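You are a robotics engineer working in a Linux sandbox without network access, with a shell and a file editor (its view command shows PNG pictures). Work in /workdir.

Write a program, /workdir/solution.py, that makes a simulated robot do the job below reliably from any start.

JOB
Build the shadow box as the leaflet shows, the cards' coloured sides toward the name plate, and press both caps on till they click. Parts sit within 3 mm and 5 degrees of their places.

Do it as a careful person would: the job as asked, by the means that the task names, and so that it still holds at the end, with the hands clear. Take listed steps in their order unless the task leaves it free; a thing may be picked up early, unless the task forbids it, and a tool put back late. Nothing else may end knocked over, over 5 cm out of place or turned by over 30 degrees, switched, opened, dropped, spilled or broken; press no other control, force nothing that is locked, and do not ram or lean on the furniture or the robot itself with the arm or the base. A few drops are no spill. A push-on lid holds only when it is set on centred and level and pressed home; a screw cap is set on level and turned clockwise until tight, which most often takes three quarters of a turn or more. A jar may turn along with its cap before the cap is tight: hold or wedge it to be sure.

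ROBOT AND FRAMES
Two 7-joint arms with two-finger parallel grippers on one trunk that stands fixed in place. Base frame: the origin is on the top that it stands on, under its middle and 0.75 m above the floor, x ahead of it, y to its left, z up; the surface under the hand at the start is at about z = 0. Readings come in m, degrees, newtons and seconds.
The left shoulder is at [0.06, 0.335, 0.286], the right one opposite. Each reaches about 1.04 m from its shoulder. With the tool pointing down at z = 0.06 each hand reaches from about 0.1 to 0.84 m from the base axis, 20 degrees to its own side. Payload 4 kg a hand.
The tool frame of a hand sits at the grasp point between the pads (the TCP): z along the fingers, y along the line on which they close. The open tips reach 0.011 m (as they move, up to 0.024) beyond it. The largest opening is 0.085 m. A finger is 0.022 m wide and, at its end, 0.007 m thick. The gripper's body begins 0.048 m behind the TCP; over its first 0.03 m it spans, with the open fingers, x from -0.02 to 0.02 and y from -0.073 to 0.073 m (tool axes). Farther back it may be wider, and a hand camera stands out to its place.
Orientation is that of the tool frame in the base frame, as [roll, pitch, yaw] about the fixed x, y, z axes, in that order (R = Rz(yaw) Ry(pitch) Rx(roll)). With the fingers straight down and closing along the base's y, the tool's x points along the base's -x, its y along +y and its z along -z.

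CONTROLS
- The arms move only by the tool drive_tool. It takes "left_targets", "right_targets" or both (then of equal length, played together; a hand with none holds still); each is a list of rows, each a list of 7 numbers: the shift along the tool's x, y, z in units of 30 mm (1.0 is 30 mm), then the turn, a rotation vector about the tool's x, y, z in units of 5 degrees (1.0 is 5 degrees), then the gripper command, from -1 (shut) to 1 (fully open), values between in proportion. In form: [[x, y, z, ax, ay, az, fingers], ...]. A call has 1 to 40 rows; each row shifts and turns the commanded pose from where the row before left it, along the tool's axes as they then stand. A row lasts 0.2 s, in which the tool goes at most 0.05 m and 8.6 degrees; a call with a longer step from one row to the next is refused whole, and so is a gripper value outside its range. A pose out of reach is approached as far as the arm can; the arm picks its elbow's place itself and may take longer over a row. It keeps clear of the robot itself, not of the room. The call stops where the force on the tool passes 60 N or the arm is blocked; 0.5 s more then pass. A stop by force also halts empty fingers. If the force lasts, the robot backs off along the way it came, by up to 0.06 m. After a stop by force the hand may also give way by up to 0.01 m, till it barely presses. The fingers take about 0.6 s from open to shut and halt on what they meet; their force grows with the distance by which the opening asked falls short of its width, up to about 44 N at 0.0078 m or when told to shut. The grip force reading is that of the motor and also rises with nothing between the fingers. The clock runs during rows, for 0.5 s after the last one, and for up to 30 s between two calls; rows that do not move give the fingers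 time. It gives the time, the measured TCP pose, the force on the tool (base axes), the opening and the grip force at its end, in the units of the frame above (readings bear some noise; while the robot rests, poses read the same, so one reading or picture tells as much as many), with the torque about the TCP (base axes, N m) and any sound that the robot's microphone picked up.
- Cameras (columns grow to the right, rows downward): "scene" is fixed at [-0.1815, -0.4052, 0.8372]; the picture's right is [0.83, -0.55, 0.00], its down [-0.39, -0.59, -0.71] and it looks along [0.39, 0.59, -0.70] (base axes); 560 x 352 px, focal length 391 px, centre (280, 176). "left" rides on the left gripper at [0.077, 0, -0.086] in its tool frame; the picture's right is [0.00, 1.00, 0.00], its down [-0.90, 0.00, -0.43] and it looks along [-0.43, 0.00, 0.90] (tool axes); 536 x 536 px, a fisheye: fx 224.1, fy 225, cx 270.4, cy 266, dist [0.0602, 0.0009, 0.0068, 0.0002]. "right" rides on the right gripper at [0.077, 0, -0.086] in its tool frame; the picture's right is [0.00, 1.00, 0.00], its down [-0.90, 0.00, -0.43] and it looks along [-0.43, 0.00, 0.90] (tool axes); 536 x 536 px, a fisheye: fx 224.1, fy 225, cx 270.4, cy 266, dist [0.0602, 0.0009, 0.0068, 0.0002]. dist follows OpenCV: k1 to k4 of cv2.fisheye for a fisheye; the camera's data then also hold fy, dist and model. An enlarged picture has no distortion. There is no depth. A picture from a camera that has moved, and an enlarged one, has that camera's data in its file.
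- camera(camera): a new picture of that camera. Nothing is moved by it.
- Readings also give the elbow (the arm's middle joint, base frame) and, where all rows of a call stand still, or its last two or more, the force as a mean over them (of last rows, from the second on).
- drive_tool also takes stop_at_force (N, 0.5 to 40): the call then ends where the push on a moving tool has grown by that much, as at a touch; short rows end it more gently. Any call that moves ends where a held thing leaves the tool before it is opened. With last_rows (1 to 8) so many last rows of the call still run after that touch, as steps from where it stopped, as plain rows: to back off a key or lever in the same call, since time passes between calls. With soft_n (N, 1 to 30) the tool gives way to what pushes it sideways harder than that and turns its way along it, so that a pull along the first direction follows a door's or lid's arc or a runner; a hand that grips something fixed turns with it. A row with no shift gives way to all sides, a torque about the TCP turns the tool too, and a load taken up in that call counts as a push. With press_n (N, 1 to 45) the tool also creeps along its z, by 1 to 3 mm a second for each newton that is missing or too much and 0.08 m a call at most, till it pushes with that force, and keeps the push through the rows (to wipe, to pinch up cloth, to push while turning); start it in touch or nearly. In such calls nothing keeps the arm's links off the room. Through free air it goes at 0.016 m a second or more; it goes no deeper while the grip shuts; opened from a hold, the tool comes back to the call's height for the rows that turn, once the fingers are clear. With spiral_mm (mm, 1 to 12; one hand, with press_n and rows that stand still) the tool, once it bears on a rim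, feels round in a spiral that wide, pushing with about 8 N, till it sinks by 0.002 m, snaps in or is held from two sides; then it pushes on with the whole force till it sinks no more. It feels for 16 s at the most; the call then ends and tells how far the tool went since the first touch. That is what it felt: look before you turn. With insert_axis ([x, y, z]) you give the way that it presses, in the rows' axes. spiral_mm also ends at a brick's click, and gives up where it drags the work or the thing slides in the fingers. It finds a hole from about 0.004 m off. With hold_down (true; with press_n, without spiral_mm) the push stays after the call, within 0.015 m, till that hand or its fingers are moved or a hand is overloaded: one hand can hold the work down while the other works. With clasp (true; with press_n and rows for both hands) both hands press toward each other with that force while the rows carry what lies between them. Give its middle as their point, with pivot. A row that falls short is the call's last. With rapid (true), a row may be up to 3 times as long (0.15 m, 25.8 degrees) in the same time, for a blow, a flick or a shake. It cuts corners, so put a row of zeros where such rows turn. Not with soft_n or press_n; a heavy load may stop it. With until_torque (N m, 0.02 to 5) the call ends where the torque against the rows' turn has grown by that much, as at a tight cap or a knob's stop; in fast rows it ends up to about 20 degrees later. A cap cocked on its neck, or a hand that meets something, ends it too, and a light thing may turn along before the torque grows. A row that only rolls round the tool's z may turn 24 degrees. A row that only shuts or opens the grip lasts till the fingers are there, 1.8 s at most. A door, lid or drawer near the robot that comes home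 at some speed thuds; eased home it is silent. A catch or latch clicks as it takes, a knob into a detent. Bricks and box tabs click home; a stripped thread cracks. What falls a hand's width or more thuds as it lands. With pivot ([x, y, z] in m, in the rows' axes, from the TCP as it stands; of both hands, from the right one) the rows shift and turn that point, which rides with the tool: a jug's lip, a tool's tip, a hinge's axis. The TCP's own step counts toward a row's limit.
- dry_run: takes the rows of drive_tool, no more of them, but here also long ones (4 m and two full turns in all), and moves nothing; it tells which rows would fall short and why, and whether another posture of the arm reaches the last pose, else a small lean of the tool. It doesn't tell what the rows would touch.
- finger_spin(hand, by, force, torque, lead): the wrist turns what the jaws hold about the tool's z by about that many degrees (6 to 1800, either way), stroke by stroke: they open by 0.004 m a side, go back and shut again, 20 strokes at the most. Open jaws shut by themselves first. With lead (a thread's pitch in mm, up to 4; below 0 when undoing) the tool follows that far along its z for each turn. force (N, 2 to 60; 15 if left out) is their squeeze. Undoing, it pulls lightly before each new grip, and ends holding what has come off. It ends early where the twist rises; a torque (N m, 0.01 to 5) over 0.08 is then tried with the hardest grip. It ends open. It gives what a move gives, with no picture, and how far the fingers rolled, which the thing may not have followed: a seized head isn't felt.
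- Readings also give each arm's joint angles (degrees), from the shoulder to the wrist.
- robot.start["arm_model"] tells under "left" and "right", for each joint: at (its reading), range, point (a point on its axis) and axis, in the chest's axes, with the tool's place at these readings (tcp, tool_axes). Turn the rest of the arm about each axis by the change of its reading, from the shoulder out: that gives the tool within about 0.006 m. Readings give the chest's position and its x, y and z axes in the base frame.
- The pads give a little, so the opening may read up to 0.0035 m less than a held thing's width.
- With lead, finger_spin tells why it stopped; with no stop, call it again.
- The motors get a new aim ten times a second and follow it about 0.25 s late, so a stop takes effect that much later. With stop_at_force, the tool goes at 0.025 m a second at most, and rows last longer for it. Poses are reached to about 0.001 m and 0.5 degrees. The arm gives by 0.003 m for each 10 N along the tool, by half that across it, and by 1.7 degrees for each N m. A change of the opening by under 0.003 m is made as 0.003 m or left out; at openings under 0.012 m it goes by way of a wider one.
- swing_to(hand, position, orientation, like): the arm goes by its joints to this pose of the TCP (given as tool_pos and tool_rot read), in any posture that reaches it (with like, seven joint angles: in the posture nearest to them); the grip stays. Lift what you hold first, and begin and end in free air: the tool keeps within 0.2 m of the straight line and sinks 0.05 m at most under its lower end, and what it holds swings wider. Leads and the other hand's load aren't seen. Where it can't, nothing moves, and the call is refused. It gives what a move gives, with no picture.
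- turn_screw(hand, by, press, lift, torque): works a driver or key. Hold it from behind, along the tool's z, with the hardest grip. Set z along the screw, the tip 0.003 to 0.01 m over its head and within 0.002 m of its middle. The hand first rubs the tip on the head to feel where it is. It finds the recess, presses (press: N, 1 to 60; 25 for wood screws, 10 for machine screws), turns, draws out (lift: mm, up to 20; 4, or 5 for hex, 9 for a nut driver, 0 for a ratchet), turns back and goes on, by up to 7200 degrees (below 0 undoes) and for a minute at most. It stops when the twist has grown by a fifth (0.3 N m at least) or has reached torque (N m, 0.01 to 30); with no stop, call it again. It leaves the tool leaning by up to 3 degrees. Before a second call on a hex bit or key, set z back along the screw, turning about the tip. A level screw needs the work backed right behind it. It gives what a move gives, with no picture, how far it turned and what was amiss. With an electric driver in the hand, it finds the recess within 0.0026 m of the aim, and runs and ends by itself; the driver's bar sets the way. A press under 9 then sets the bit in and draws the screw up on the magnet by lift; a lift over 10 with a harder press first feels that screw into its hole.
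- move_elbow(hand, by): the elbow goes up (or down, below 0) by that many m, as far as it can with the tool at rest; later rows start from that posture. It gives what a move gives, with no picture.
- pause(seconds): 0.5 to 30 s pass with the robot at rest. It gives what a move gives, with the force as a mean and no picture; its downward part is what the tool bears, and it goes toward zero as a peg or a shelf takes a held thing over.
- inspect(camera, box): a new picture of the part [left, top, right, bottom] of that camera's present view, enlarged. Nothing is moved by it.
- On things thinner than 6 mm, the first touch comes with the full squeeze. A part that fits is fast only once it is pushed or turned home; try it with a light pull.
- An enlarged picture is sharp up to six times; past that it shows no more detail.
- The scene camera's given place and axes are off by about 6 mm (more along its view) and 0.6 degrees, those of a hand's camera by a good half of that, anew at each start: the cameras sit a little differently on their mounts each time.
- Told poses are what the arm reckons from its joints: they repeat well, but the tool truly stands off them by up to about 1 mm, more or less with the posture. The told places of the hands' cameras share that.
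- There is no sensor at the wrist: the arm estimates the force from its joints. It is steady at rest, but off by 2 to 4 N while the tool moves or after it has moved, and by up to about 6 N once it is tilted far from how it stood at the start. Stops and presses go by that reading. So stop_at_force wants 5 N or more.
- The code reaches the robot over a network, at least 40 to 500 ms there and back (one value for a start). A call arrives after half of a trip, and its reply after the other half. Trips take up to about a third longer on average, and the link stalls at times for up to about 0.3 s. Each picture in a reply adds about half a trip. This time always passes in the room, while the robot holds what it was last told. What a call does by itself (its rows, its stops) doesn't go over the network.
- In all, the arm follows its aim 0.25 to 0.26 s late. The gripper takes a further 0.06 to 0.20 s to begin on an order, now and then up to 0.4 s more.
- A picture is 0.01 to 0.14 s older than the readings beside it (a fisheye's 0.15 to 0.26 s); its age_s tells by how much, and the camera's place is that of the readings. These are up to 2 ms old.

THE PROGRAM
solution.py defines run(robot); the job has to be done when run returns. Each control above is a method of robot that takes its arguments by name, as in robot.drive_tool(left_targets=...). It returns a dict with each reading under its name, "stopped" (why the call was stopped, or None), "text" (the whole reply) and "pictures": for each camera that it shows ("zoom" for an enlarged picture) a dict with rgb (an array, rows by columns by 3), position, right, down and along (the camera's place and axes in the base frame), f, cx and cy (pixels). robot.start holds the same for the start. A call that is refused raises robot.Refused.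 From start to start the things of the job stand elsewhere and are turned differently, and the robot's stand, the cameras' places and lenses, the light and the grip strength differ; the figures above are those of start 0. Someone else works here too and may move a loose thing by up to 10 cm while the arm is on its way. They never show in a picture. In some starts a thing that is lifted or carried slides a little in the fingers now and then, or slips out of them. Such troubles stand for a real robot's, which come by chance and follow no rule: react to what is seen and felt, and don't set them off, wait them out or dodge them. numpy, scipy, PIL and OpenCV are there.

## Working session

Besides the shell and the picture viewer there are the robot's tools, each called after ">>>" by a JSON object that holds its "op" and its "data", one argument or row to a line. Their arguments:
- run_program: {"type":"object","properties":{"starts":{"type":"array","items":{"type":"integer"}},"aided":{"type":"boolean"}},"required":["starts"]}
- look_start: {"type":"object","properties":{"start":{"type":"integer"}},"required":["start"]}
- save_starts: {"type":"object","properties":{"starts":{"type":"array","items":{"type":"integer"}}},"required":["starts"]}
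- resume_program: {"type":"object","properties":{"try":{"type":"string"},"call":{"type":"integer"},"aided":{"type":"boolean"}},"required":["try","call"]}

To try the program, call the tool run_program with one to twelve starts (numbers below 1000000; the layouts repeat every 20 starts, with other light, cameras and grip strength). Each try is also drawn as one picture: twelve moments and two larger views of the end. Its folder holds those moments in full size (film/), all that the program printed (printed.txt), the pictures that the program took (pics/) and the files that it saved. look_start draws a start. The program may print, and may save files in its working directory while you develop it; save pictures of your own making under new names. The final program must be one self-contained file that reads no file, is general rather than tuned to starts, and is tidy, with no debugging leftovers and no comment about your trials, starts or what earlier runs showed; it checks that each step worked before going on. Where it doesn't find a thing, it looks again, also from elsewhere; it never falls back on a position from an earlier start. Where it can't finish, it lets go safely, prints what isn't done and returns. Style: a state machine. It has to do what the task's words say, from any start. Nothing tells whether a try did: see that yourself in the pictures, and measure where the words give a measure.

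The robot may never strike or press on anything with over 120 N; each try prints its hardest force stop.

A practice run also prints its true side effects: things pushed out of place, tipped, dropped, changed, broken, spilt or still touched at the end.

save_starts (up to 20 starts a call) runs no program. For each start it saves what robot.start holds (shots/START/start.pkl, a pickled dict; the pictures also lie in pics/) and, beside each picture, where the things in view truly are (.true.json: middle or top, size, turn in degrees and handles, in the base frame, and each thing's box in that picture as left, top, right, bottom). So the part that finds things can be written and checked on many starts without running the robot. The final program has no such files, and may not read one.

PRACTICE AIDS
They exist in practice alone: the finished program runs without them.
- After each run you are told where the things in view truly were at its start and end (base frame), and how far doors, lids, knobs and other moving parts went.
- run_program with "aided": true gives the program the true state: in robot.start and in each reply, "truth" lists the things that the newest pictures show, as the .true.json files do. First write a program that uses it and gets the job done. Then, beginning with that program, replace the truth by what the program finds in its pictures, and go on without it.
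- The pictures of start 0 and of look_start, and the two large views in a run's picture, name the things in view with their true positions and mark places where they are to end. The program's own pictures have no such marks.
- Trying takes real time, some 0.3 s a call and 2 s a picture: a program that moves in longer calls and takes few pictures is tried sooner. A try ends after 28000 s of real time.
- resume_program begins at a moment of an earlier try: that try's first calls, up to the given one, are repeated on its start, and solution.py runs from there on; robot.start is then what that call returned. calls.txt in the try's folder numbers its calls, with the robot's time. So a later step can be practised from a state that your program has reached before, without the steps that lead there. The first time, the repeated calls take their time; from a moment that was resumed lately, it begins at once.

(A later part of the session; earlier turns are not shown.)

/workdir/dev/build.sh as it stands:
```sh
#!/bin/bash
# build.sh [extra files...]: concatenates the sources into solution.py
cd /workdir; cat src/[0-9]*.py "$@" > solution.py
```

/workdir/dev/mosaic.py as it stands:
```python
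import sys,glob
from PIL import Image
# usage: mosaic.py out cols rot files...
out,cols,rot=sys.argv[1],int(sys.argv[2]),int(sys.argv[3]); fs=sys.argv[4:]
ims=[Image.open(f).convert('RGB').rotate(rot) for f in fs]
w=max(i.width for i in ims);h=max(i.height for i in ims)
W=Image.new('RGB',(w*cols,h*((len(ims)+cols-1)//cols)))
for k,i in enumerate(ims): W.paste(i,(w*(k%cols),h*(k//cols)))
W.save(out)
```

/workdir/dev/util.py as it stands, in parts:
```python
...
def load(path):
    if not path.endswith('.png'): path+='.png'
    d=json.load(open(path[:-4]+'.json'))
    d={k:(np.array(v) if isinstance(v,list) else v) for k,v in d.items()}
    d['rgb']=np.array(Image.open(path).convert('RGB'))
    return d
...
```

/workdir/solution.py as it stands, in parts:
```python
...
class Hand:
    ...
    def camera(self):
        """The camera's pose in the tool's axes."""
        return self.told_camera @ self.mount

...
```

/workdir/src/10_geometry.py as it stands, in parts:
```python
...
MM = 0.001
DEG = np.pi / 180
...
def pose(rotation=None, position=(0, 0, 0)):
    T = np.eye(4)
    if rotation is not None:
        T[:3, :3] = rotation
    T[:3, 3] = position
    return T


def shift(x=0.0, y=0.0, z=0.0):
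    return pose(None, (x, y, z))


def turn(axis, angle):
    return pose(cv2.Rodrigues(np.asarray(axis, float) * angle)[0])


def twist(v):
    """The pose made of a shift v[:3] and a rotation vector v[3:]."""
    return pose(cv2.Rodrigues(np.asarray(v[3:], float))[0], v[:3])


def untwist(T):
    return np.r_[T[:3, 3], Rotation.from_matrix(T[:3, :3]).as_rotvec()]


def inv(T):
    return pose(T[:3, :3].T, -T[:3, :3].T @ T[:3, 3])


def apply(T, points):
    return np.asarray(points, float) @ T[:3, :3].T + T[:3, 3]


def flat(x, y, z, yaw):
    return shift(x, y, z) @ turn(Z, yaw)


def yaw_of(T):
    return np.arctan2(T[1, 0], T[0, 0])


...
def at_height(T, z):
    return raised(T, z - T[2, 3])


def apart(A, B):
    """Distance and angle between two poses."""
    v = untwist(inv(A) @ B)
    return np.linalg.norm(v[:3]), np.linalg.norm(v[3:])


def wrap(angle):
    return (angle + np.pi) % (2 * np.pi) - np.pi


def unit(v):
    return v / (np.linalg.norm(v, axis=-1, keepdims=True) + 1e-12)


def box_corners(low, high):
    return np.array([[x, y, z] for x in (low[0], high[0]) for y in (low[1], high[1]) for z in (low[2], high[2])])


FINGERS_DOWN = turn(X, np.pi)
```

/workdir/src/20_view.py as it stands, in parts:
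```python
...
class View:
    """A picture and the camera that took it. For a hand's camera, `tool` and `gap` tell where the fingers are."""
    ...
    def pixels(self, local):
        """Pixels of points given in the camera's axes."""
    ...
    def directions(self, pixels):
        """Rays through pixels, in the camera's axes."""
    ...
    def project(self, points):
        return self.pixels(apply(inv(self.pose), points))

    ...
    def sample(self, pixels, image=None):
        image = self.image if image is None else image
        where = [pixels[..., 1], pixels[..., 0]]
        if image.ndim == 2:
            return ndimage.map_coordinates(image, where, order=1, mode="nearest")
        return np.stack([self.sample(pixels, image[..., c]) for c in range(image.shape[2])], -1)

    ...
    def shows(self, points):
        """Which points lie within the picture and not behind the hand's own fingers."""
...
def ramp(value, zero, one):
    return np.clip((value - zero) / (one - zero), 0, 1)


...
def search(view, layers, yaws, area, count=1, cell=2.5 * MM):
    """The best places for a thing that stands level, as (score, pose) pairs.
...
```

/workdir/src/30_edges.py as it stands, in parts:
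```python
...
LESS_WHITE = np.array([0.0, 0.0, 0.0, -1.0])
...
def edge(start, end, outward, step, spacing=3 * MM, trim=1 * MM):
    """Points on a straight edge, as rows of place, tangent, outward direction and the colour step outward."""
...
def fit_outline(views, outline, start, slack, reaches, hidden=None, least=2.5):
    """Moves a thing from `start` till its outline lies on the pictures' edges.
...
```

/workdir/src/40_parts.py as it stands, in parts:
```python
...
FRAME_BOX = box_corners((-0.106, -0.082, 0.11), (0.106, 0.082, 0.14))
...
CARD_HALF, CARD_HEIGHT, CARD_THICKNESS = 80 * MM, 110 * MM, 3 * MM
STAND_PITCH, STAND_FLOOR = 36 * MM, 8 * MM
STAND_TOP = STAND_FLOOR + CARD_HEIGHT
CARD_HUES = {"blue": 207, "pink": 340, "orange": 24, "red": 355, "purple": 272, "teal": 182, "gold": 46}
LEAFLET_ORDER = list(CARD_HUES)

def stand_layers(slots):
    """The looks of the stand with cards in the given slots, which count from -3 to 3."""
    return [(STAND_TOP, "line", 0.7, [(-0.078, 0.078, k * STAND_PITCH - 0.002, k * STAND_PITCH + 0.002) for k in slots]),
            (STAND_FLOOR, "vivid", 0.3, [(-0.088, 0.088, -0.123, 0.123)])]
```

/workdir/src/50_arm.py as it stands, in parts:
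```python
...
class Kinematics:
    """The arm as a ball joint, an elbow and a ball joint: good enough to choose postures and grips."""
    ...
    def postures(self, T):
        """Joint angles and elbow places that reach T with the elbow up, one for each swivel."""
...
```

```bash
cd /workdir; cat >> src/50_arm.py <<'E'

    def base_balls(self):
        return np.array([[*self.shoulder[:2], z, 0.05] for z in np.linspace(0.03, self.shoulder[2] + 0.03, 7)])

    def arm_balls(self, T, elbows):
        """Balls (x, y, z, radius) that cover the arm from the upper arm on, one set for each elbow place."""
        elbows, wrist = elbows[:, None], self.wrist(T)
        centres = np.concatenate([self.shoulder + (elbows - self.shoulder) * np.linspace(0.2, 1, 6)[:, None],
                                  elbows + (wrist - elbows) * np.linspace(0.2, 1, 5)[:, None]], 1)
        return np.concatenate([centres, np.full(centres.shape[:2] + (1,), 0.048)], -1)


HAND_BALLS = np.array([[0, 0, -0.25, 0.045], [0, 0, -0.19, 0.045], [0, 0, -0.13, 0.045], [0.05, 0, -0.16, 0.04],
                       [0, 0.035, -0.075, 0.035], [0, -0.035, -0.075, 0.035], [0.077, 0, -0.088, 0.025], [0, 0, -0.02, 0.022]])
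MAST_BALLS = np.array([[0, 0, z, 0.06 if z < 0.15 else 0.035] for z in np.arange(0.03, 0.9, 0.05)])


def hand_balls(T):
    return np.c_[apply(T, HAND_BALLS[:, :3]), HAND_BALLS[:, 3]]


def clearance(balls, others):
    """The least distance between the surfaces of two sets of balls."""
    between = np.linalg.norm(balls[..., :, None, :3] - others[:, :3], axis=-1)
    return (between - balls[..., :, None, 3] - others[:, 3]).min((-1, -2))
E
cat > src/55_hand.py <<'E'


class Trouble(Exception):
    """A step didn't work; the state machine decides what to try next."""


class Hand:
    """One arm with its gripper and its camera."""

    FULL_OPENING = 0.085
    HIGH = 0.34

    def __init__(self, robot, side, readings, room):
        self.robot, self.side, self.readings, self.room = robot, side, readings, room
        self.kinematics = Kinematics(robot.start["arm_model"][side], np.array(robot.start["chest position"]))
        self.lens = View(robot.start["pictures"][side])
        self.camera = inv(self.tool) @ self.lens.pose
        self.calibrated = False
        self.aim = self.tool
        self.opening = self.FULL_OPENING
        self.other = None

    # Readings

    def reading(self, name):
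        return np.array(self.readings[f"{self.side}_{name}"])

    @property
    def tool(self):
        rotation = Rotation.from_euler("xyz", self.reading("tool_rot"), degrees=True).as_matrix()
        return pose(rotation, self.reading("tool_pos"))

    @property
    def gap(self):
        return float(self.reading("finger_gap"))

    # Planning

    def obstacles(self, other_too):
        """What this arm has to keep clear of: the mast, the other arm's base and, if asked, the rest of that arm."""
        other = self.other
        balls = [MAST_BALLS, other.kinematics.base_balls()]
        if other_too:
            balls += [hand_balls(other.tool), other.kinematics.arm_balls(other.tool, other.reading("elbow")[None])[0]]
        return np.vstack(balls)

    def strains(self, T, obstacles):
        """The postures that reach T and how awkward each one is (infinite where it won't do)."""
        arm = self.kinematics
        joints, elbows = arm.postures(T)
        balls = hand_balls(T)
        if len(joints) == 0 or not self.room.allows(balls):
            return np.zeros((len(arm.SWIVELS), 7)), np.full(len(arm.SWIVELS), np.inf)
        spare = np.minimum(joints - arm.limits[:, 0], arm.limits[:, 1] - joints) / DEG
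        spare[:, 3] = np.minimum(2 * spare[:, 3], joints[:, 3] / DEG - 20)
        room = np.minimum(clearance(arm.arm_balls(T, elbows), obstacles) - 0.015,
                          clearance(balls, np.vstack([obstacles, arm.base_balls()])))
        strain = (arm.SWIVELS ** 2 + np.sum(np.maximum(1 - spare / 25, 0) ** 2, 1) + np.maximum(1 - room / 0.05, 0) ** 2)
        return joints, np.where((spare.min(1) > 4) & (room > 0.008), strain, np.inf)

    def strain(self, poses, obstacles):
        """How awkward it is to pass through the poses without a change of posture, and the joints to begin with."""
        total, first, last = 0, None, None
        for T in poses:
            joints, strain = self.strains(T, obstacles)
            if last is not None:
                strain = np.where(np.abs(joints[:, 6] - last[:, 6]) < np.pi / 2, strain, np.inf)
            total = np.maximum(total, strain)
            if np.isinf(total).all():
                return np.inf, None
            first, last = joints if first is None else first, joints
        return total.min(), first[total.argmin()]

    def in_reach(self, poses):
        rows = [self.row(a, b) for a, b in zip([self.aim] + list(poses), poses)]
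        return "short" not in self.robot.dry_run(**{self.side + "_targets": rows})["text"]

    def gate(self, T):
        """A high pose near T, well within reach, at which a swing may begin or end."""
        T = at_height(T, max(T[2, 3], self.HIGH))
        x, y, z = self.kinematics.wrist(T) - self.kinematics.shoulder
        out = np.hypot(x, y)
        wanted = np.clip(out, 0.2, np.sqrt(max(0.66 ** 2 - z ** 2, 0.05)))
        return shift(x * (wanted / out - 1), y * (wanted / out - 1)) @ T

    def vantages(self, target, distance, sight=-Z, spread=25 * DEG, other_too=True):
        """Tool poses from which the camera sees `target` from about that far along about `sight`, the best first."""
        obstacles, line = self.obstacles(other_too), np.array([-np.sin(12 * DEG), 0, np.cos(12 * DEG)])
        found = []
        for heading in np.arange(0, 360, 20) * DEG:
            for pitch in np.arange(-60, 61, 12) * DEG:
                T = turn(Z, heading) @ turn(Y, pitch) @ FINGERS_DOWN
                off = np.arccos(np.clip(T[:3, :3] @ line @ unit(sight), -1, 1))
                if off <= spread:
                    T[:3, 3] = target - T[:3, :3] @ (self.camera[:3, 3] + distance * line)
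                    strain = self.strain([T], obstacles)[0] if T[2, 3] > self.room.PARTS_TOP + 0.03 else np.inf
                    if np.isfinite(strain):
                        found.append((strain + 3 * off ** 2 + 0.3 * pitch ** 2 + 0.15 * apart(self.aim, T)[1], len(found), T))
        return [T for _, _, T in sorted(found)]

    # Moving

    def row(self, start, goal):
        v = untwist(inv(start) @ goal)
        return [float(n) for n in (*v[:3] / 0.03, *v[3:] / (5 * DEG), 2 * self.opening / self.FULL_OPENING - 1)]

    def drive(self, poses, **options):
        """Plays one row for each pose. Gives the reason of a stop, or None."""
        for first in range(0, len(poses), 40):
            part = poses[first:first + 40]
            rows = [self.row(a, b) for a, b in zip([self.aim] + part, part)]
            reply = self.robot.drive_tool(**{self.side + "_targets": rows}, **options)
            self.readings.update(reply)
            self.aim = part[-1]
            distance, angle = apart(self.aim, self.tool)
            if reply["stopped"] or distance > 15 * MM or angle > 4 * DEG:
                self.aim = self.tool
                return reply["stopped"] or "fell short"
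        return None

    def move(self, *goals, speed=0.2, rest=1, **options):
        """Goes through the poses in straight lines. Gives the reason of a stop, or None."""
        poses = []
        for start, goal in zip((self.aim,) + goals, goals):
            poses += between(start, goal, 0.2 * speed, 8 * DEG)
        return self.drive(poses + [goals[-1]] * rest, **options)

    def go(self, *goals, **options):
        stop = self.move(*goals, **options)
        if stop:
            raise Trouble(f"the {self.side} hand was stopped: {stop}")

    def set_opening(self, opening):
        self.opening = opening
        self.drive([self.aim] * 4)

    def rise(self):
        """Takes the hand up, clear of everything on the table."""
        if self.aim[2, 3] < self.HIGH - 0.01:
            self.move(at_height(self.aim, max(self.aim[2, 3], self.room.PARTS_TOP + 0.04)), self.gate(self.aim), rest=0)

    def travel(self, goal, like=None):
        """Takes the empty hand to a pose in free air, with the arm in an easy posture."""
        obstacles = self.obstacles(True)
        if like is None and apart(self.aim, goal)[0] < 0.2 and min(self.aim[2, 3], goal[2, 3]) > self.room.PARTS_TOP + 0.03:
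            way = between(self.aim, goal, 0.05, 30 * DEG)
            if self.strain([self.aim] + way, obstacles)[0] < 1 and self.in_reach(way):
                return self.go(goal)
        self.rise()
        gate = self.gate(goal)
        way = [at_height(goal, max(goal[2, 3], self.room.PARTS_TOP + 0.04)), goal]
        joints = self.strain([gate] + way, obstacles)[1]
        joints = like if joints is None else joints
        if joints is None:
            raise Trouble(f"the {self.side} hand has no way to its goal")
        angles = Rotation.from_matrix(gate[:3, :3]).as_euler("xyz", degrees=True)
        try:
            reply = self.robot.swing_to(hand=self.side, position=gate[:3, 3].tolist(), orientation=angles.tolist(),
                                        like=np.degrees(joints).tolist())
        except self.robot.Refused as refusal:
            raise Trouble(f"the {self.side} arm can't swing there: {refusal}")
        self.readings.update(reply)
        self.aim = gate if apart(gate, self.tool)[0] < 3 * MM else self.tool
        if apart(self.aim, goal)[0] > MM:
            if not self.in_reach(way):
                raise Trouble(f"the {self.side} hand can't reach its goal")
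            self.go(*way)

    def visit(self, poses):
        """Travels to the first of the poses that the arm can get to."""
        for goal in poses[:4]:
            try:
                return self.travel(goal)
            except Trouble:
                continue
        raise Trouble(f"the {self.side} hand finds no place to look from")

    def park(self):
        """Takes the hand out to its own side, away from the other arm's work."""
        x, y, _ = self.kinematics.shoulder
        places = [flat(x + 0.2, 2 * y, self.HIGH + 0.02, yaw) @ FINGERS_DOWN for yaw in np.arange(4) * np.pi / 2]
        if np.linalg.norm(self.aim[:3, 3] - places[0][:3, 3]) > 0.02:
            obstacles = self.obstacles(False)
            self.visit(sorted(places, key=lambda T: self.strain([T], obstacles)[0] + 0.1 * apart(self.aim, T)[1]))

    # Looking

    def look(self, points=None):
        """A new picture: the whole view, or an enlarged one that holds the points."""
        if points is None:
            picture = self.robot.camera(camera=self.side)["pictures"][self.side]
        else:
            picture = self.robot.inspect(camera=self.side, box=self.box_around(points))["pictures"]["zoom"]
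        return View(picture, self.tool @ self.camera, self.tool, self.gap)

    def box_around(self, points):
        """The box in the fisheye picture whose enlargement just holds the points."""
        local = apply(inv(self.tool @ self.camera), points)
        plane = np.clip(local[:, :2] / np.maximum(local[:, 2:], 1e-3), -1.6, 1.6)
        middle, half = (plane.min(0) + plane.max(0)) / 2, max(np.ptp(plane, axis=0).max() / 2, 0.2)
        wanted = np.r_[middle - half, middle + half]
        window = wanted.copy()
        for _ in range(12):
            box = np.clip(self.lens.pixels(np.c_[window.reshape(2, 2), [1, 1]]).ravel(), 0, self.lens.size[0])
            rays = self.lens.directions([(u, v) for u in np.linspace(box[0], box[2], 5) for v in np.linspace(box[1], box[3], 5)])
            shown = rays[:, :2] / np.maximum(rays[:, 2:], 0.2)
            window += 0.4 * (wanted - np.r_[shown.min(0), shown.max(0)])
        return [int(round(n)) for n in box]


class Room:
    """The space that the hands may use. The leaflet's easel rises beyond the parts, so they keep high out there."""

    PARTS_TOP = 0.145
    EASEL_TOP = 0.27

    def __init__(self):
        self.parts_end = 0.42

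    def allows(self, balls):
        beyond = balls[:, 0] + 0.8 * balls[:, 3] - self.parts_end
        floor = np.clip(1.45 * beyond, 0, self.EASEL_TOP)
        return bool(np.all((balls[:, 2] - balls[:, 3] > floor) & (beyond < 0.3)))
E
python3 - <<'E'
s=open('/workdir/src/10_geometry.py').read()
s=s.replace('''def wrap(angle):''','''def between(start, goal, step, turn_step):
    """Evenly spaced poses on the straight way from start to goal, goal included."""
    distance, angle = apart(start, goal)
    count = int(max(1, np.ceil(distance / step), np.ceil(angle / turn_step)))
    v = untwist(inv(start) @ goal)
    return [start @ twist(v * (i + 1) / count) for i in range(count)]


def wrap(angle):''')
open('/workdir/src/10_geometry.py','w').write(s)
s=open('/workdir/src/50_arm.py').read()
s=s.replace("between = np","distance = np").replace("(between - balls","(distance - balls")
open('/workdir/src/50_arm.py','w').write(s)
E
cat > dev/debug.py <<'E'


# ---- development only
import pickle, time
S6=np.array([1e3,1e3,1e3,57.3,57.3,57.3])
np.set_printoptions(suppress=True,linewidth=170)
VIEWS=[]
def thing(r,name): return [t for t in r['truth'] if t['name']==name]
_look=Hand.look
def look(self,points=None):
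    v=_look(self,points); VIEWS.append(dict(side=self.side,pose=v.pose,tool=v.tool,gap=v.gap,tag=TAG[0],clock=self.readings['clock'])); pickle.dump(VIEWS,open('views.pkl','wb')); return v
TAG=['']
Hand.look=look
E
cat > dev/exp2.py <<'E'
def run(robot):
    rd=dict(robot.start); room=Room(); L,R=Hand(robot,'left',rd,room),Hand(robot,'right',rd,room); L.other,R.other=R,L
    truth=list(robot.start['truth'])
    L.park()
    R.visit(R.vantages(np.array([0.27,-0.1,0.0]),0.5)); TAG[0]='over'
    R.look(); r=robot.camera(camera='right'); print(rd['right_joint angles'])
    f=thing(r,'shadow box frame')[0]; F=flat(f['centre'][0],f['centre'][1],0,f['yaw']*DEG)@shift(y=0.011)
    TAG[0]='frame'; R.look(apply(F,FRAME_BOX))
    rf=thing(r,'frosted roof')[0]; c=np.array(rf['centre']); caps=thing(r,'gold pin cap')
    for sight in (-Z,np.array([-0.5,-0.2,-1])):
        R.visit(R.vantages(c,0.3,sight,15*DEG)); TAG[0]='roof'; print(rd['right_joint angles'])
        R.look(apply(flat(*c,rf['yaw']*DEG),box_corners((-0.11,-0.085,-0.02),(0.11,0.085,0.01))))
        TAG[0]='cap'
        for k in caps: R.look(np.array([k['centre']]))
    R.park()
    st=(thing(robot.start,'card stand')+thing(r,'card stand'))[0]; c=np.array(st['centre'])
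    for sight in (np.array([0.2,0,-1]),np.array([-0.25,0,-1])):
        L.visit(L.vantages(c+[0,0,0.1],0.32,sight,12*DEG)); TAG[0]='stand'; print(rd['left_joint angles'])
        L.look(apply(flat(*c[:2],0,st['yaw']*DEG),box_corners((-0.1,-0.125,0.1),(0.1,0.125,0.12))))
E
dev/build.sh dev/debug.py dev/exp2.py
```

```text
(no output)
```

>>> {"op": "run_program", "data": {
  "starts": [1,9],
  "aided": true
}}

```text
start 1: the program ran to its end; ended at 55 s after 24 calls; force stops 0; side effects: none; picture: runs/009_start1/film.png
truly, at the start (base frame, m): shadow box frame middle [0.216, -0.051, 0.071], turned -68.0 degrees; blue sky card middle [0.438, 0.208, 0.063], turned -86.0 degrees; pink ridge card middle [0.295, 0.198, 0.063], turned -86.0 degrees; orange ridge card middle [0.367, 0.203, 0.063], turned -86.0 degrees; red ridge card middle [0.223, 0.193, 0.063], turned -86.0 degrees; purple ridge card middle [0.402, 0.206, 0.063], turned -86.0 degrees; teal ridge card middle [0.259, 0.196, 0.063], turned -86.0 degrees; gold window card middle [0.331, 0.201, 0.063], turned -86.0 degrees; frosted roof middle [0.364, -0.404, 0.025], turned 91.0 degrees; gold pin cap middle [0.36, -0.219, 0.018], turned 12.0 degrees; gold pin cap middle [0.408, -0.236, 0.018], turned 146.0 degrees; shadow box leaflet middle [0.583, -0.115, 0.133], turned -91.0 degrees; roof board middle [0.323, -0.322, 0.008], turned -86.0 degrees; card stand middle [0.331, 0.201, 0.015], turned -86.0 degrees
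truly, at the end (base frame, m): shadow box frame middle [0.216, -0.051, 0.071], turned -68.0 degrees; blue sky card middle [0.438, 0.208, 0.063], turned -86.0 degrees; pink ridge card middle [0.295, 0.198, 0.063], turned -86.0 degrees; orange ridge card middle [0.367, 0.203, 0.063], turned -86.0 degrees; red ridge card middle [0.223, 0.193, 0.063], turned -86.0 degrees; purple ridge card middle [0.402, 0.206, 0.063], turned -86.0 degrees; teal ridge card middle [0.259, 0.196, 0.063], turned -86.0 degrees; gold window card middle [0.331, 0.201, 0.063], turned -86.0 degrees; frosted roof middle [0.364, -0.404, 0.025], turned 91.0 degrees; gold pin cap middle [0.36, -0.219, 0.018], turned 12.0 degrees; gold pin cap middle [0.408, -0.236, 0.018], turned 146.0 degrees; card stand middle [0.331, 0.201, 0.015], turned -86.0 degrees; teal t-shirt middle [0.325, 0.481, 0.032], its own corners (two of the hem, then the upper outer ends) [[0.404, 0.485, 0.001], [0.332, 0.477, 0.001], [0.276, 0.579, 0.001], [0.38, 0.404, 0.001]], the middle of its top edge [0.241, 0.504, 0.005], 20% lying open
[27.7, 8.3, -2.6, 81.8, -9.0, 97.4, 129.2]
[-26.2, 18.9, 0.1, 101.1, -6.9, 70.3, 149.4]
[4.1, 16.5, 13.4, 103.6, 2.3, 70.7, 28.1]
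[9.6, 0.5, -15.0, 99.6, 0.3, 79.9, 155.1]
[-4.3, 20.1, -2.7, 84.9, -13.7, 94.3, 142.8]

start 9: the program ran to its end; ended at 49 s after 25 calls; force stops 0; side effects: none; picture: runs/009_start9/film.png
truly, at the start (base frame, m): shadow box frame middle [0.213, 0.045, 0.071], turned 4.0 degrees; blue sky card middle [0.385, 0.287, 0.063], turned -96.0 degrees; pink ridge card middle [0.242, 0.302, 0.063], turned -96.0 degrees; orange ridge card middle [0.314, 0.294, 0.063], turned -96.0 degrees; red ridge card middle [0.171, 0.309, 0.063], turned -96.0 degrees; purple ridge card middle [0.35, 0.291, 0.063], turned -96.0 degrees; teal ridge card middle [0.206, 0.306, 0.063], turned -96.0 degrees; gold window card middle [0.278, 0.298, 0.063], turned -96.0 degrees; frosted roof middle [0.335, -0.313, 0.027], turned 15.0 degrees; gold pin cap middle [0.278, -0.153, 0.018], turned 167.0 degrees; gold pin cap middle [0.267, -0.205, 0.018], turned -67.0 degrees; shadow box leaflet middle [0.537, 0.039, 0.133], turned -88.0 degrees; card stand middle [0.278, 0.298, 0.015], turned -96.0 degrees; teal t-shirt middle [0.275, 0.581, 0.032], its own corners (two of the hem, then the upper outer ends) [[0.354, 0.585, 0.001], [0.282, 0.577, 0.001], [0.226, 0.679, 0.001], [0.33, 0.504, 0.001]], the middle of its top edge [0.191, 0.604, 0.005], 20% lying open; roof board middle [0.254, -0.253, 0.008], turned -84.0 degrees
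truly, at the end (base frame, m): shadow box frame middle [0.213, 0.045, 0.071], turned 4.0 degrees; blue sky card middle [0.385, 0.287, 0.063], turned -96.0 degrees; pink ridge card middle [0.242, 0.302, 0.063], turned -96.0 degrees; orange ridge card middle [0.314, 0.294, 0.063], turned -96.0 degrees; red ridge card middle [0.171, 0.309, 0.063], turned -96.0 degrees; purple ridge card middle [0.35, 0.291, 0.063], turned -96.0 degrees; teal ridge card middle [0.206, 0.306, 0.063], turned -96.0 degrees; gold window card middle [0.278, 0.298, 0.063], turned -96.0 degrees; frosted roof middle [0.335, -0.313, 0.027], turned 15.0 degrees; gold pin cap middle [0.278, -0.153, 0.018], turned 167.0 degrees; gold pin cap middle [0.267, -0.205, 0.018], turned -67.0 degrees; card stand middle [0.278, 0.298, 0.015], turned -96.0 degrees; teal t-shirt middle [0.275, 0.581, 0.032], its own corners (two of the hem, then the upper outer ends) [[0.354, 0.585, 0.001], [0.282, 0.577, 0.001], [0.226, 0.679, 0.001], [0.33, 0.504, 0.001]], the middle of its top edge [0.191, 0.604, 0.005], 20% lying open; shadow box leaflet middle [0.537, 0.039, 0.133], turned -88.0 degrees
[33.4, 7.9, 4.1, 82.2, -9.7, 97.5, 129.8]
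[-9.0, 14.4, 0.9, 107.2, -6.9, 69.0, 153.1]
[16.9, 13.1, 11.7, 107.7, 0.2, 71.1, 14.4]
[8.6, -11.3, 1.3, 110.0, 0.4, 81.2, 152.4]
[-4.4, 14.8, 16.0, 92.7, -12.0, 95.8, 161.8]
```

```bash
cd /workdir; ls runs; ls runs/*_start9 runs/*_start9/pics | head -50 | tr '\n' ' '
```

```text
002_start0
003_start0
004_start0
005_start8
006_start8
007_start2
008_start10
009_start1
009_start9
runs/009_start9: calls.txt film film.png pics printed.txt solution.py views.pkl  runs/009_start9/pics: 000_left.json 000_left.png 000_right.json 000_right.png 000_scene.json 000_scene.png 006_right.json 006_right.png 007_right.json 007_right.png 008_zoom.json 008_zoom.png 013_zoom.json 013_zoom.png 014_zoom.json 014_zoom.png 015_zoom.json 015_zoom.png 018_zoom.json 018_zoom.png 019_zoom.json 019_zoom.png 020_zoom.json 020_zoom.png 026_zoom.json 026_zoom.png 029_zoom.json 029_zoom.png 
```

```bash
cd /workdir; ls -l --time-style=full-iso runs/009_start*/pics/*{006_right,029_zoom,028_zoom}.png runs/009_start*/film.png 2>/dev/null | cut -c30-; python3 dev/mosaic.py /tmp/m.png 4 0 runs/009_start9/pics/{006_right,013_zoom,018_zoom,019_zoom,026_zoom,029_zoom}.png $(ls runs/009_start1/pics/*zoom.png | sed -n '2p;5p')
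```

```text
662 1970-01-01 00:00:00.000000000 +0000 runs/009_start1/film.png
634 1970-01-01 00:00:00.000000000 +0000 runs/009_start1/pics/006_right.png
955 1970-01-01 00:00:00.000000000 +0000 runs/009_start9/film.png
768 1970-01-01 00:00:00.000000000 +0000 runs/009_start9/pics/006_right.png
465 1970-01-01 00:00:00.000000000 +0000 runs/009_start9/pics/029_zoom.png
```

View /tmp/m.png

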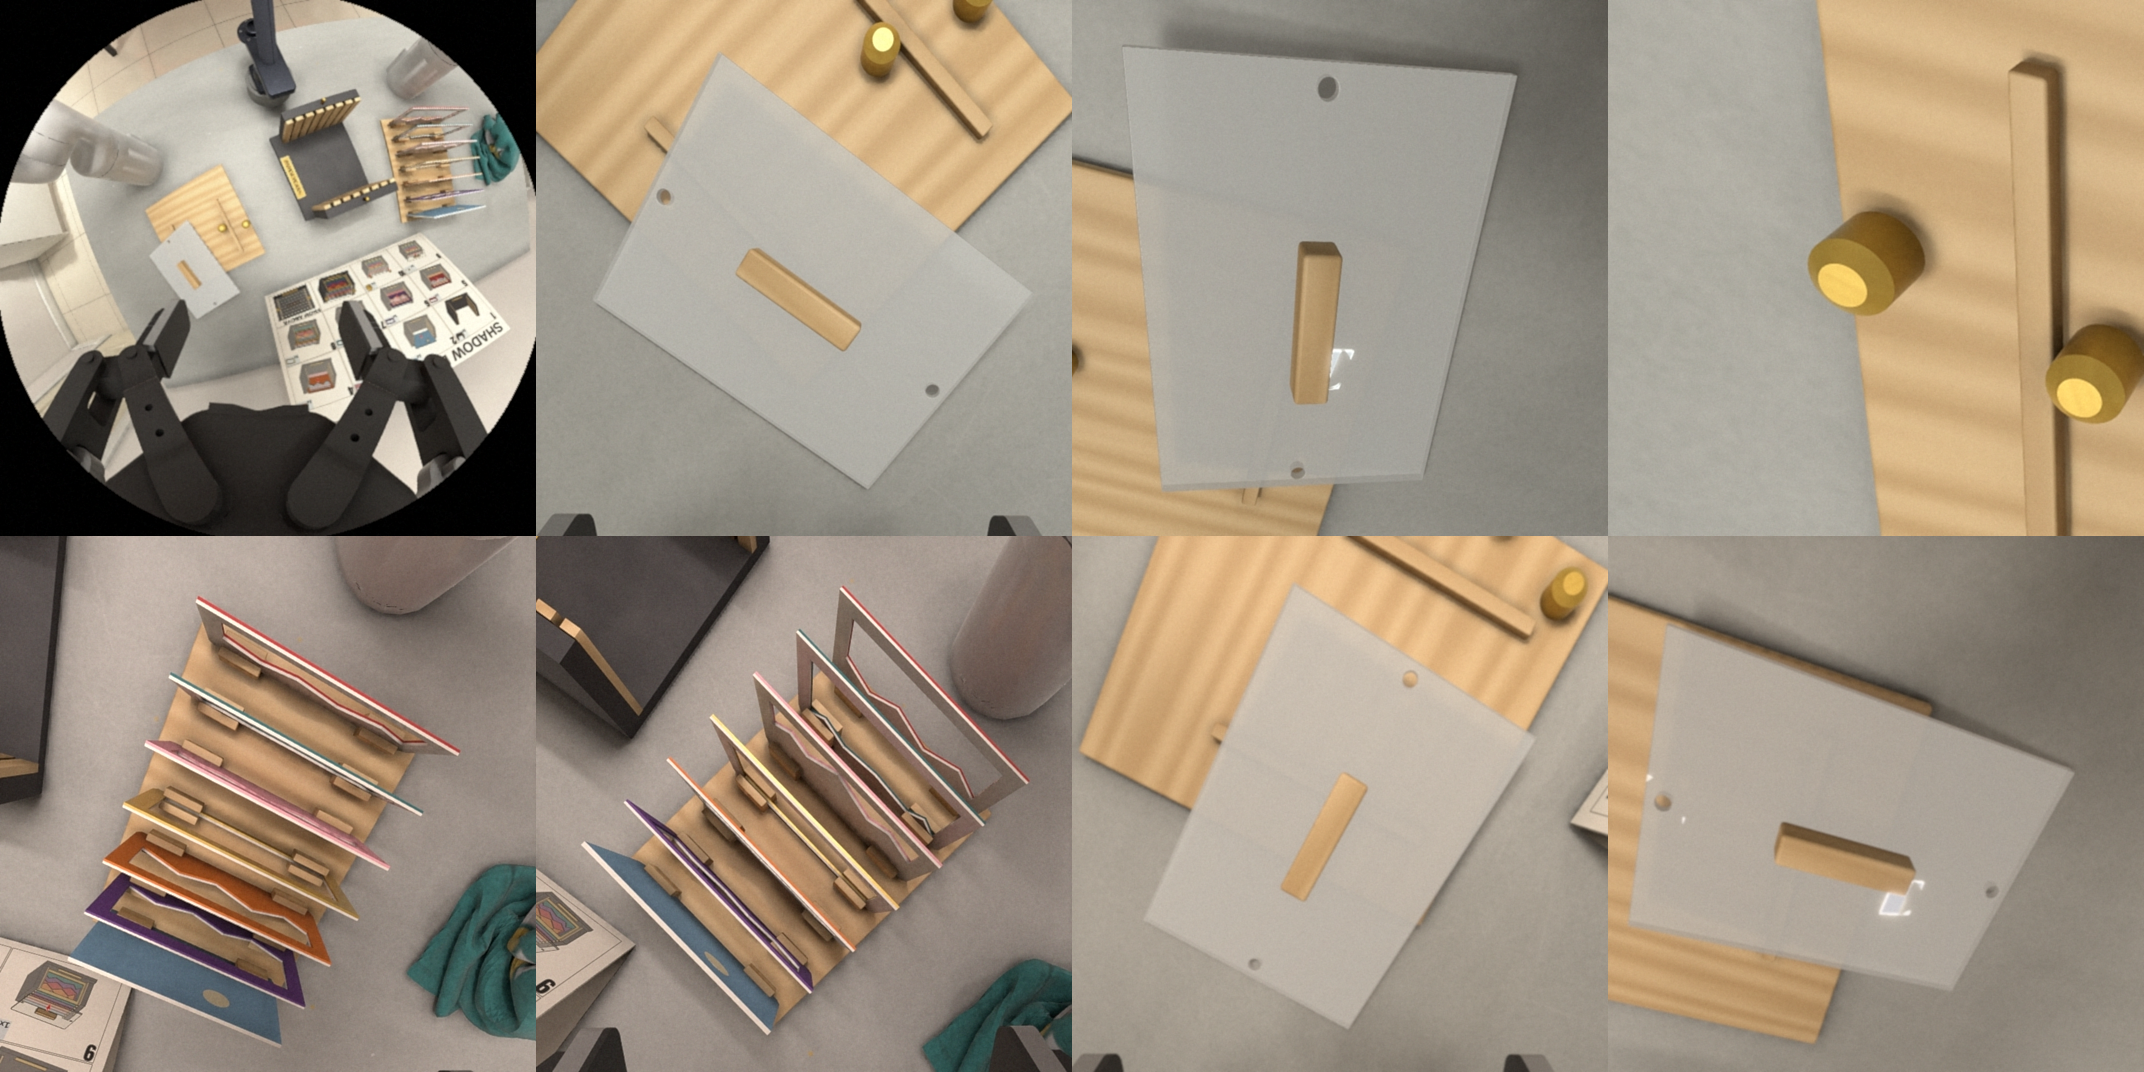

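```bash
cd /workdir; cat >> src/40_parts.py <<'E'


def top_edge_outline(eye):
    """The white layer, as it shows on a card's top edge."""
    white = CARD_THICKNESS / 2
    return np.vstack([edge((-CARD_HALF, y, 0), (CARD_HALF, y, 0), side * Y, LESS_WHITE, 4 * MM, 3 * MM)
                      for y, side in ((0, -1), (white, 1))] +
                     [edge((end * CARD_HALF, 0, 0), (end * CARD_HALF, white, 0), end * X, LESS_WHITE, 0.1 * MM, 0.55 * MM)
                      for end in (-1, 1)])


def fit_top_edge(view, guess, sideways, lengthways, hidden=None):
    """Finds a card's top edge near `guess`, at the same height and slope. Gives its pose and the share that fits."""
    step = 0.25 * MM
    xs = np.arange(-CARD_HALF - lengthways - 3 * MM, CARD_HALF + lengthways + 3 * MM, 2 * step)
    ys = np.arange(-sideways - 8 * MM, sideways + 8 * MM, step)
    points = apply(guess, np.dstack([*np.meshgrid(xs, ys, indexing="ij"), np.zeros((len(xs), len(ys)))]))
    seen = view.shows(points) if hidden is None else view.shows(points) & ~hidden(view, points)
    white = ndimage.uniform_filter1d(view.sample(view.project(points), view.image[..., 3]), 5, axis=1)
    ridge = np.clip(white - np.maximum(np.roll(white, 6, 1), np.roll(white, -6, 1)), -10, 40) * seen
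    rows, tried = np.arange(len(xs))[:, None], []
    for slope in np.arange(-3, 3.1, 0.2) * DEG:
        columns = np.clip(np.arange(len(ys)) + np.round(slope * xs / step).astype(int)[:, None], 0, len(ys) - 1)
        strength = np.where(np.abs(ys - 0.75 * MM) <= sideways, ridge[rows, columns].sum(0), -np.inf)
        tried.append((strength.max(), slope, strength.argmax(), columns))
    _, slope, best, columns = max(tried, key=lambda trial: trial[0])
    line, line_seen = ridge[rows[:, 0], columns[:, best]], seen[rows[:, 0], columns[:, best]]
    if line_seen.sum() < 40:
        return guess, 0.0
    line = np.minimum(line, np.median(line[line_seen])) - 0.5 * np.median(line[line_seen]) * line_seen
    slides = np.arange(-lengthways, lengthways + step, step)
    slide = slides[np.argmax([line[np.abs(xs - s) < CARD_HALF].sum() - 100 * abs(s) for s in slides])]
    start = guess @ shift(y=ys[best] - 0.75 * MM) @ turn(Z, slope) @ shift(x=slide)
    return fit_outline([view], top_edge_outline, start, [2 * MM, MM, 0, 0, 0, DEG], np.array([1.2, 0.7, 0.5]) * MM, hidden)


def read_card(sightings):
    """From (view, pose of the top edge) pairs: how far the card's colour is from each card's of the leaflet."""
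    colours = []
    for view, T in sightings:
        points = apply(T, [(x, y, 0) for y in (-0.9 * MM, 0.75 * MM) for x in np.linspace(-0.07, 0.07, 30)]).reshape(2, -1, 3)
        seen = view.shows(points[0])
        if seen.any():
            colour, white = np.median(view.colours(points[:, seen]), 1)
            colours.append(colour / white)
    colour = np.mean(colours, 0)
    hue = cv2.cvtColor(np.float32([[colour / colour.max()]]), cv2.COLOR_RGB2HSV)[0, 0, 0]
    palest = colour.min()
    return np.array([np.hypot(wrap((hue - h) * DEG) / (12 * DEG), (palest - p) / 0.15) for h, p in CARD_COLOURS.values()])


def faces_forward(sightings):
    """Above 0 where the side that the poses call the front (-y) is the coloured one."""
    evidence = 0.0
    for view, T in sightings:
        eye = apply(inv(T), view.eye)
        side = np.sign(eye[1])
        points = apply(T, [(x, side * CARD_THICKNESS / 2, -7 * MM) for x in np.linspace(-0.07, 0.07, 30)])
        white = np.median(view.colours(apply(T, [(x, 0.75 * MM, 0) for x in np.linspace(-0.07, 0.07, 30)])), 0)
        colour = np.median(view.colours(points), 0) / white
        evidence -= side * ramp(abs(eye[1]) / eye[2], 0.1, 0.3) * np.clip(np.ptp(colour) / colour.max() - 0.28, -0.15, 0.15)
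    return evidence
E
python3 - <<'E'
s=open('/workdir/src/40_parts.py').read()
s=s.replace('''CARD_HUES = {"blue": 207, "pink": 340, "orange": 24, "red": 355, "purple": 272, "teal": 182, "gold": 46}
LEAFLET_ORDER = list(CARD_HUES)''','''# The leaflet's order, from the back slot to the name plate, with each colour's hue and its weakest channel.
CARD_COLOURS = {"blue": (207, 0.45), "pink": (340, 0.72), "orange": (24, 0.25), "red": (355, 0.25),
                "purple": (272, 0.25), "teal": (182, 0.2), "gold": (46, 0.4)}
CARD_NAMES = list(CARD_COLOURS)''')
open('/workdir/src/40_parts.py','w').write(s)
E
cat >> dev/util.py <<'E'
def views_of(run,lib,tag=None):
    import pickle,os
    meta=pickle.load(open(run+'/views.pkl','rb'))
    fs=[f for f in sorted(glob.glob(run+'/pics/*.png')) if not os.path.basename(f).startswith('000_')]
    out=[];j=0
    for m in meta:
        while True:
            f=fs[j]; j+=1; d=json.load(open(f[:-4]+'.json'))
            if np.linalg.norm(np.array(d['position'])-m['pose'][:3,3])<0.015 and ('f' not in m or abs(m['f']-d['f'])<0.2) and not (m['tag']!='over' and 'dist' in d and 'f' not in m): break
        if tag is None or m['tag'].startswith(tag):
            v=lib.View(load(f),m['pose'],m['tool'],m['gap']); v.tag=m['tag']; v.file=f; v.meta=m; out.append(v)
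    return out
def overlay(v,pts,scale=2,crop=None):
    im=cv2.resize(v.image[...,:3],None,fx=scale,fy=scale,interpolation=cv2.INTER_CUBIC).clip(0,255).astype(np.uint8).copy()
    for p in v.project(pts): cv2.circle(im,tuple(int(round(x)) for x in np.clip((p+0.5)*scale-0.5,-9,9999)),1,(0,255,0) ,-1)
    return im
E
sed -i "s/tag=TAG\[0\],/tag=TAG[0],f=v.focal[0],/" dev/debug.py
dev/build.sh; cat > dev/t_stand.py <<'E'
import sys,time; sys.path.insert(0,'dev'); sys.path.insert(0,'.')
from util import *; from solution import *; import solution
np.set_printoptions(suppress=True,linewidth=170)
for run in sys.argv[1:]:
    V=views_of(run,solution,'stand')
    sights=[[] for _ in range(7)]
    for v in V:
        sc,S=search(v,stand_layers(range(-3,4)),np.arange(-130,-50,1)*DEG,(0.1,0.6,0,0.6),cell=2*MM)[0]
        print(sc,S[:2,3],yaw_of(S)/DEG)
        for k in range(7):
            T,sh=fit_top_edge(v,S@shift(y=(k-3)*STAND_PITCH,z=STAND_TOP),8*MM,8*MM); sights[k].append((v,T))
            print('  ',k,(untwist(inv(S)@T)*[1e3,1e3,1e3,57,57,57]).round(1),round(sh,2),read_card([(v,T)]).round(1),round(faces_forward([(v,T)]),2))
E
python3 dev/t_stand.py runs/009_start9 runs/009_start1
```

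```text
0.5848857164382935 [0.28 0.3 ] -96.0
   0 [   1.2 -110.   118.     0.     0.     0.3] 0.95 [12.6  3.   2.2  0.6  7.2 14.7  4. ] 0.03
   1 [  1.1 -73.7 118.    0.    0.    0.3] 0.95 [ 2.3 13.5 13.1 14.6  7.7  1.1 11.2] 0.0
   2 [  2.5 -37.3 118.    0.    0.    0.3] 0.87 [11.8  0.6  4.6  3.4  7.  14.2  5.5] 0.0
   3 [  0.7  -1.  118.    0.    0.    0.3] 0.95 [13.5  5.6  2.4  4.5 11.2 11.6  0.6] 0.07
   4 [  0.4  35.5 118.    0.    0.    0.3] 0.95 [14.7  4.2  1.   2.6  9.3 13.3  1.9] 0.15
   5 [ -0.2  71.7 118.    0.    0.    0.2] 0.95 [ 6.4  5.3  8.4  6.   1.2  8.5 10.2] 0.15
   6 [  1.7 107.3 118.    0.    0.    1.2] 0.38 [ 1.6 10.6 14.5 12.2  5.7  4.1 14. ] 0.1
0.6001996397972107 [0.28  0.302] -96.0
   0 [   2.1 -109.7  118.     0.     0.     0.2] 0.95 [12.7  2.9  2.2  0.8  7.3 14.8  3.9] 0.15
   1 [  2.1 -73.5 118.    0.    0.    0.2] 0.95 [ 2.  13.2 13.4 14.3  7.4  1.  11.5] 0.07
   2 [  2.  -37.1 118.    0.    0.    0.1] 0.58 [11.7  0.5  4.8  3.6  7.  14.1  5.7] 0.06
   3 [  1.9  -0.8 118.    0.    0.    0.2] 0.66 [11.5  7.8  5.6  7.5 13.9 10.   3.6] 0.01
   4 [  1.8  35.3 118.    0.    0.    0.2] 0.73 [14.6  4.1  1.   2.5  9.2 13.4  2. ] 0.0
   5 [  1.7  71.6 118.    0.    0.    0.2] 0.95 [ 5.8  5.8  9.   6.6  0.8  8.  10.8] 0.0
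   6 [  2.8 106.9 118.    0.    0.    1. ] 0.34 [ 1.2 10.7 14.5 12.1  5.5  3.7 13.9] 0.04
0.4907377362251282 [0.338 0.198] -87.0
   0 [  -2.2 -109.4  118.     0.     0.     0.5] 0.95 [12.8  3.1  2.   0.7  7.4 14.9  3.8] 0.01
   1 [ -2.5 -73.3 118.    0.    0.    0.5] 0.95 [ 2.2 13.4 13.2 14.4  7.5  0.8 11.4] 0.0
   2 [ -2.9 -37.2 118.    0.    0.    0.5] 0.95 [11.7  0.5  4.7  3.5  7.  14.1  5.6] 0.0
   3 [ -3.1  -1.  118.    0.    0.    0.5] 0.95 [13.6  5.5  2.2  4.3 11.1 11.7  0.6] 0.1
   4 [ -3.5  35.1 118.    0.    0.    0.5] 0.95 [14.9  4.6  0.5  2.6  9.5 13.1  1.8] 0.15
   5 [ -3.8  71.2 118.    0.    0.    0.4] 0.95 [ 5.8  6.   9.1  6.6  0.6  7.8 10.9] 0.15
   6 [ -4.1 107.4 118.    0.    0.    0.4] 0.5 [ 3.7 10.8 15.2 12.9  7.   5.9 14.4] 0.1
0.5535249710083008 [0.336 0.204] -86.0
   0 [  -2.4 -108.4  118.     0.     0.    -0.4] 1.0 [12.9  2.8  2.1  1.2  7.6 15.1  3.7] 0.13
   1 [ -2.1 -72.6 118.    0.    0.   -0.4] 1.0 [ 2.8 14.  12.6 15.   8.2  1.6 10.7] 0.05
   2 [ -1.7 -36.6 118.    0.    0.   -0.5] 0.55 [12.3  1.4  5.   4.2  7.8 14.8  5.6] 0.03
   3 [ -1.4  -0.8 118.    0.    0.   -0.5] 0.67 [12.6  6.6  4.9  6.6 12.9 11.1  3.1] 0.01
   4 [ -1.1  34.8 118.    0.    0.   -0.4] 1.0 [14.9  4.3  1.2  2.8  9.6 13.1  1.7] 0.0
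   5 [ -0.7  70.7 118.    0.    0.   -0.5] 1.0 [ 6.1  5.4  8.7  6.3  1.3  8.3 10.5] 0.0
   6 [ -0.6 106.6 118.    0.    0.   -0.4] 0.55 [ 3.8 10.2 14.5 12.3  6.6  6.2 15. ] -0.0
```

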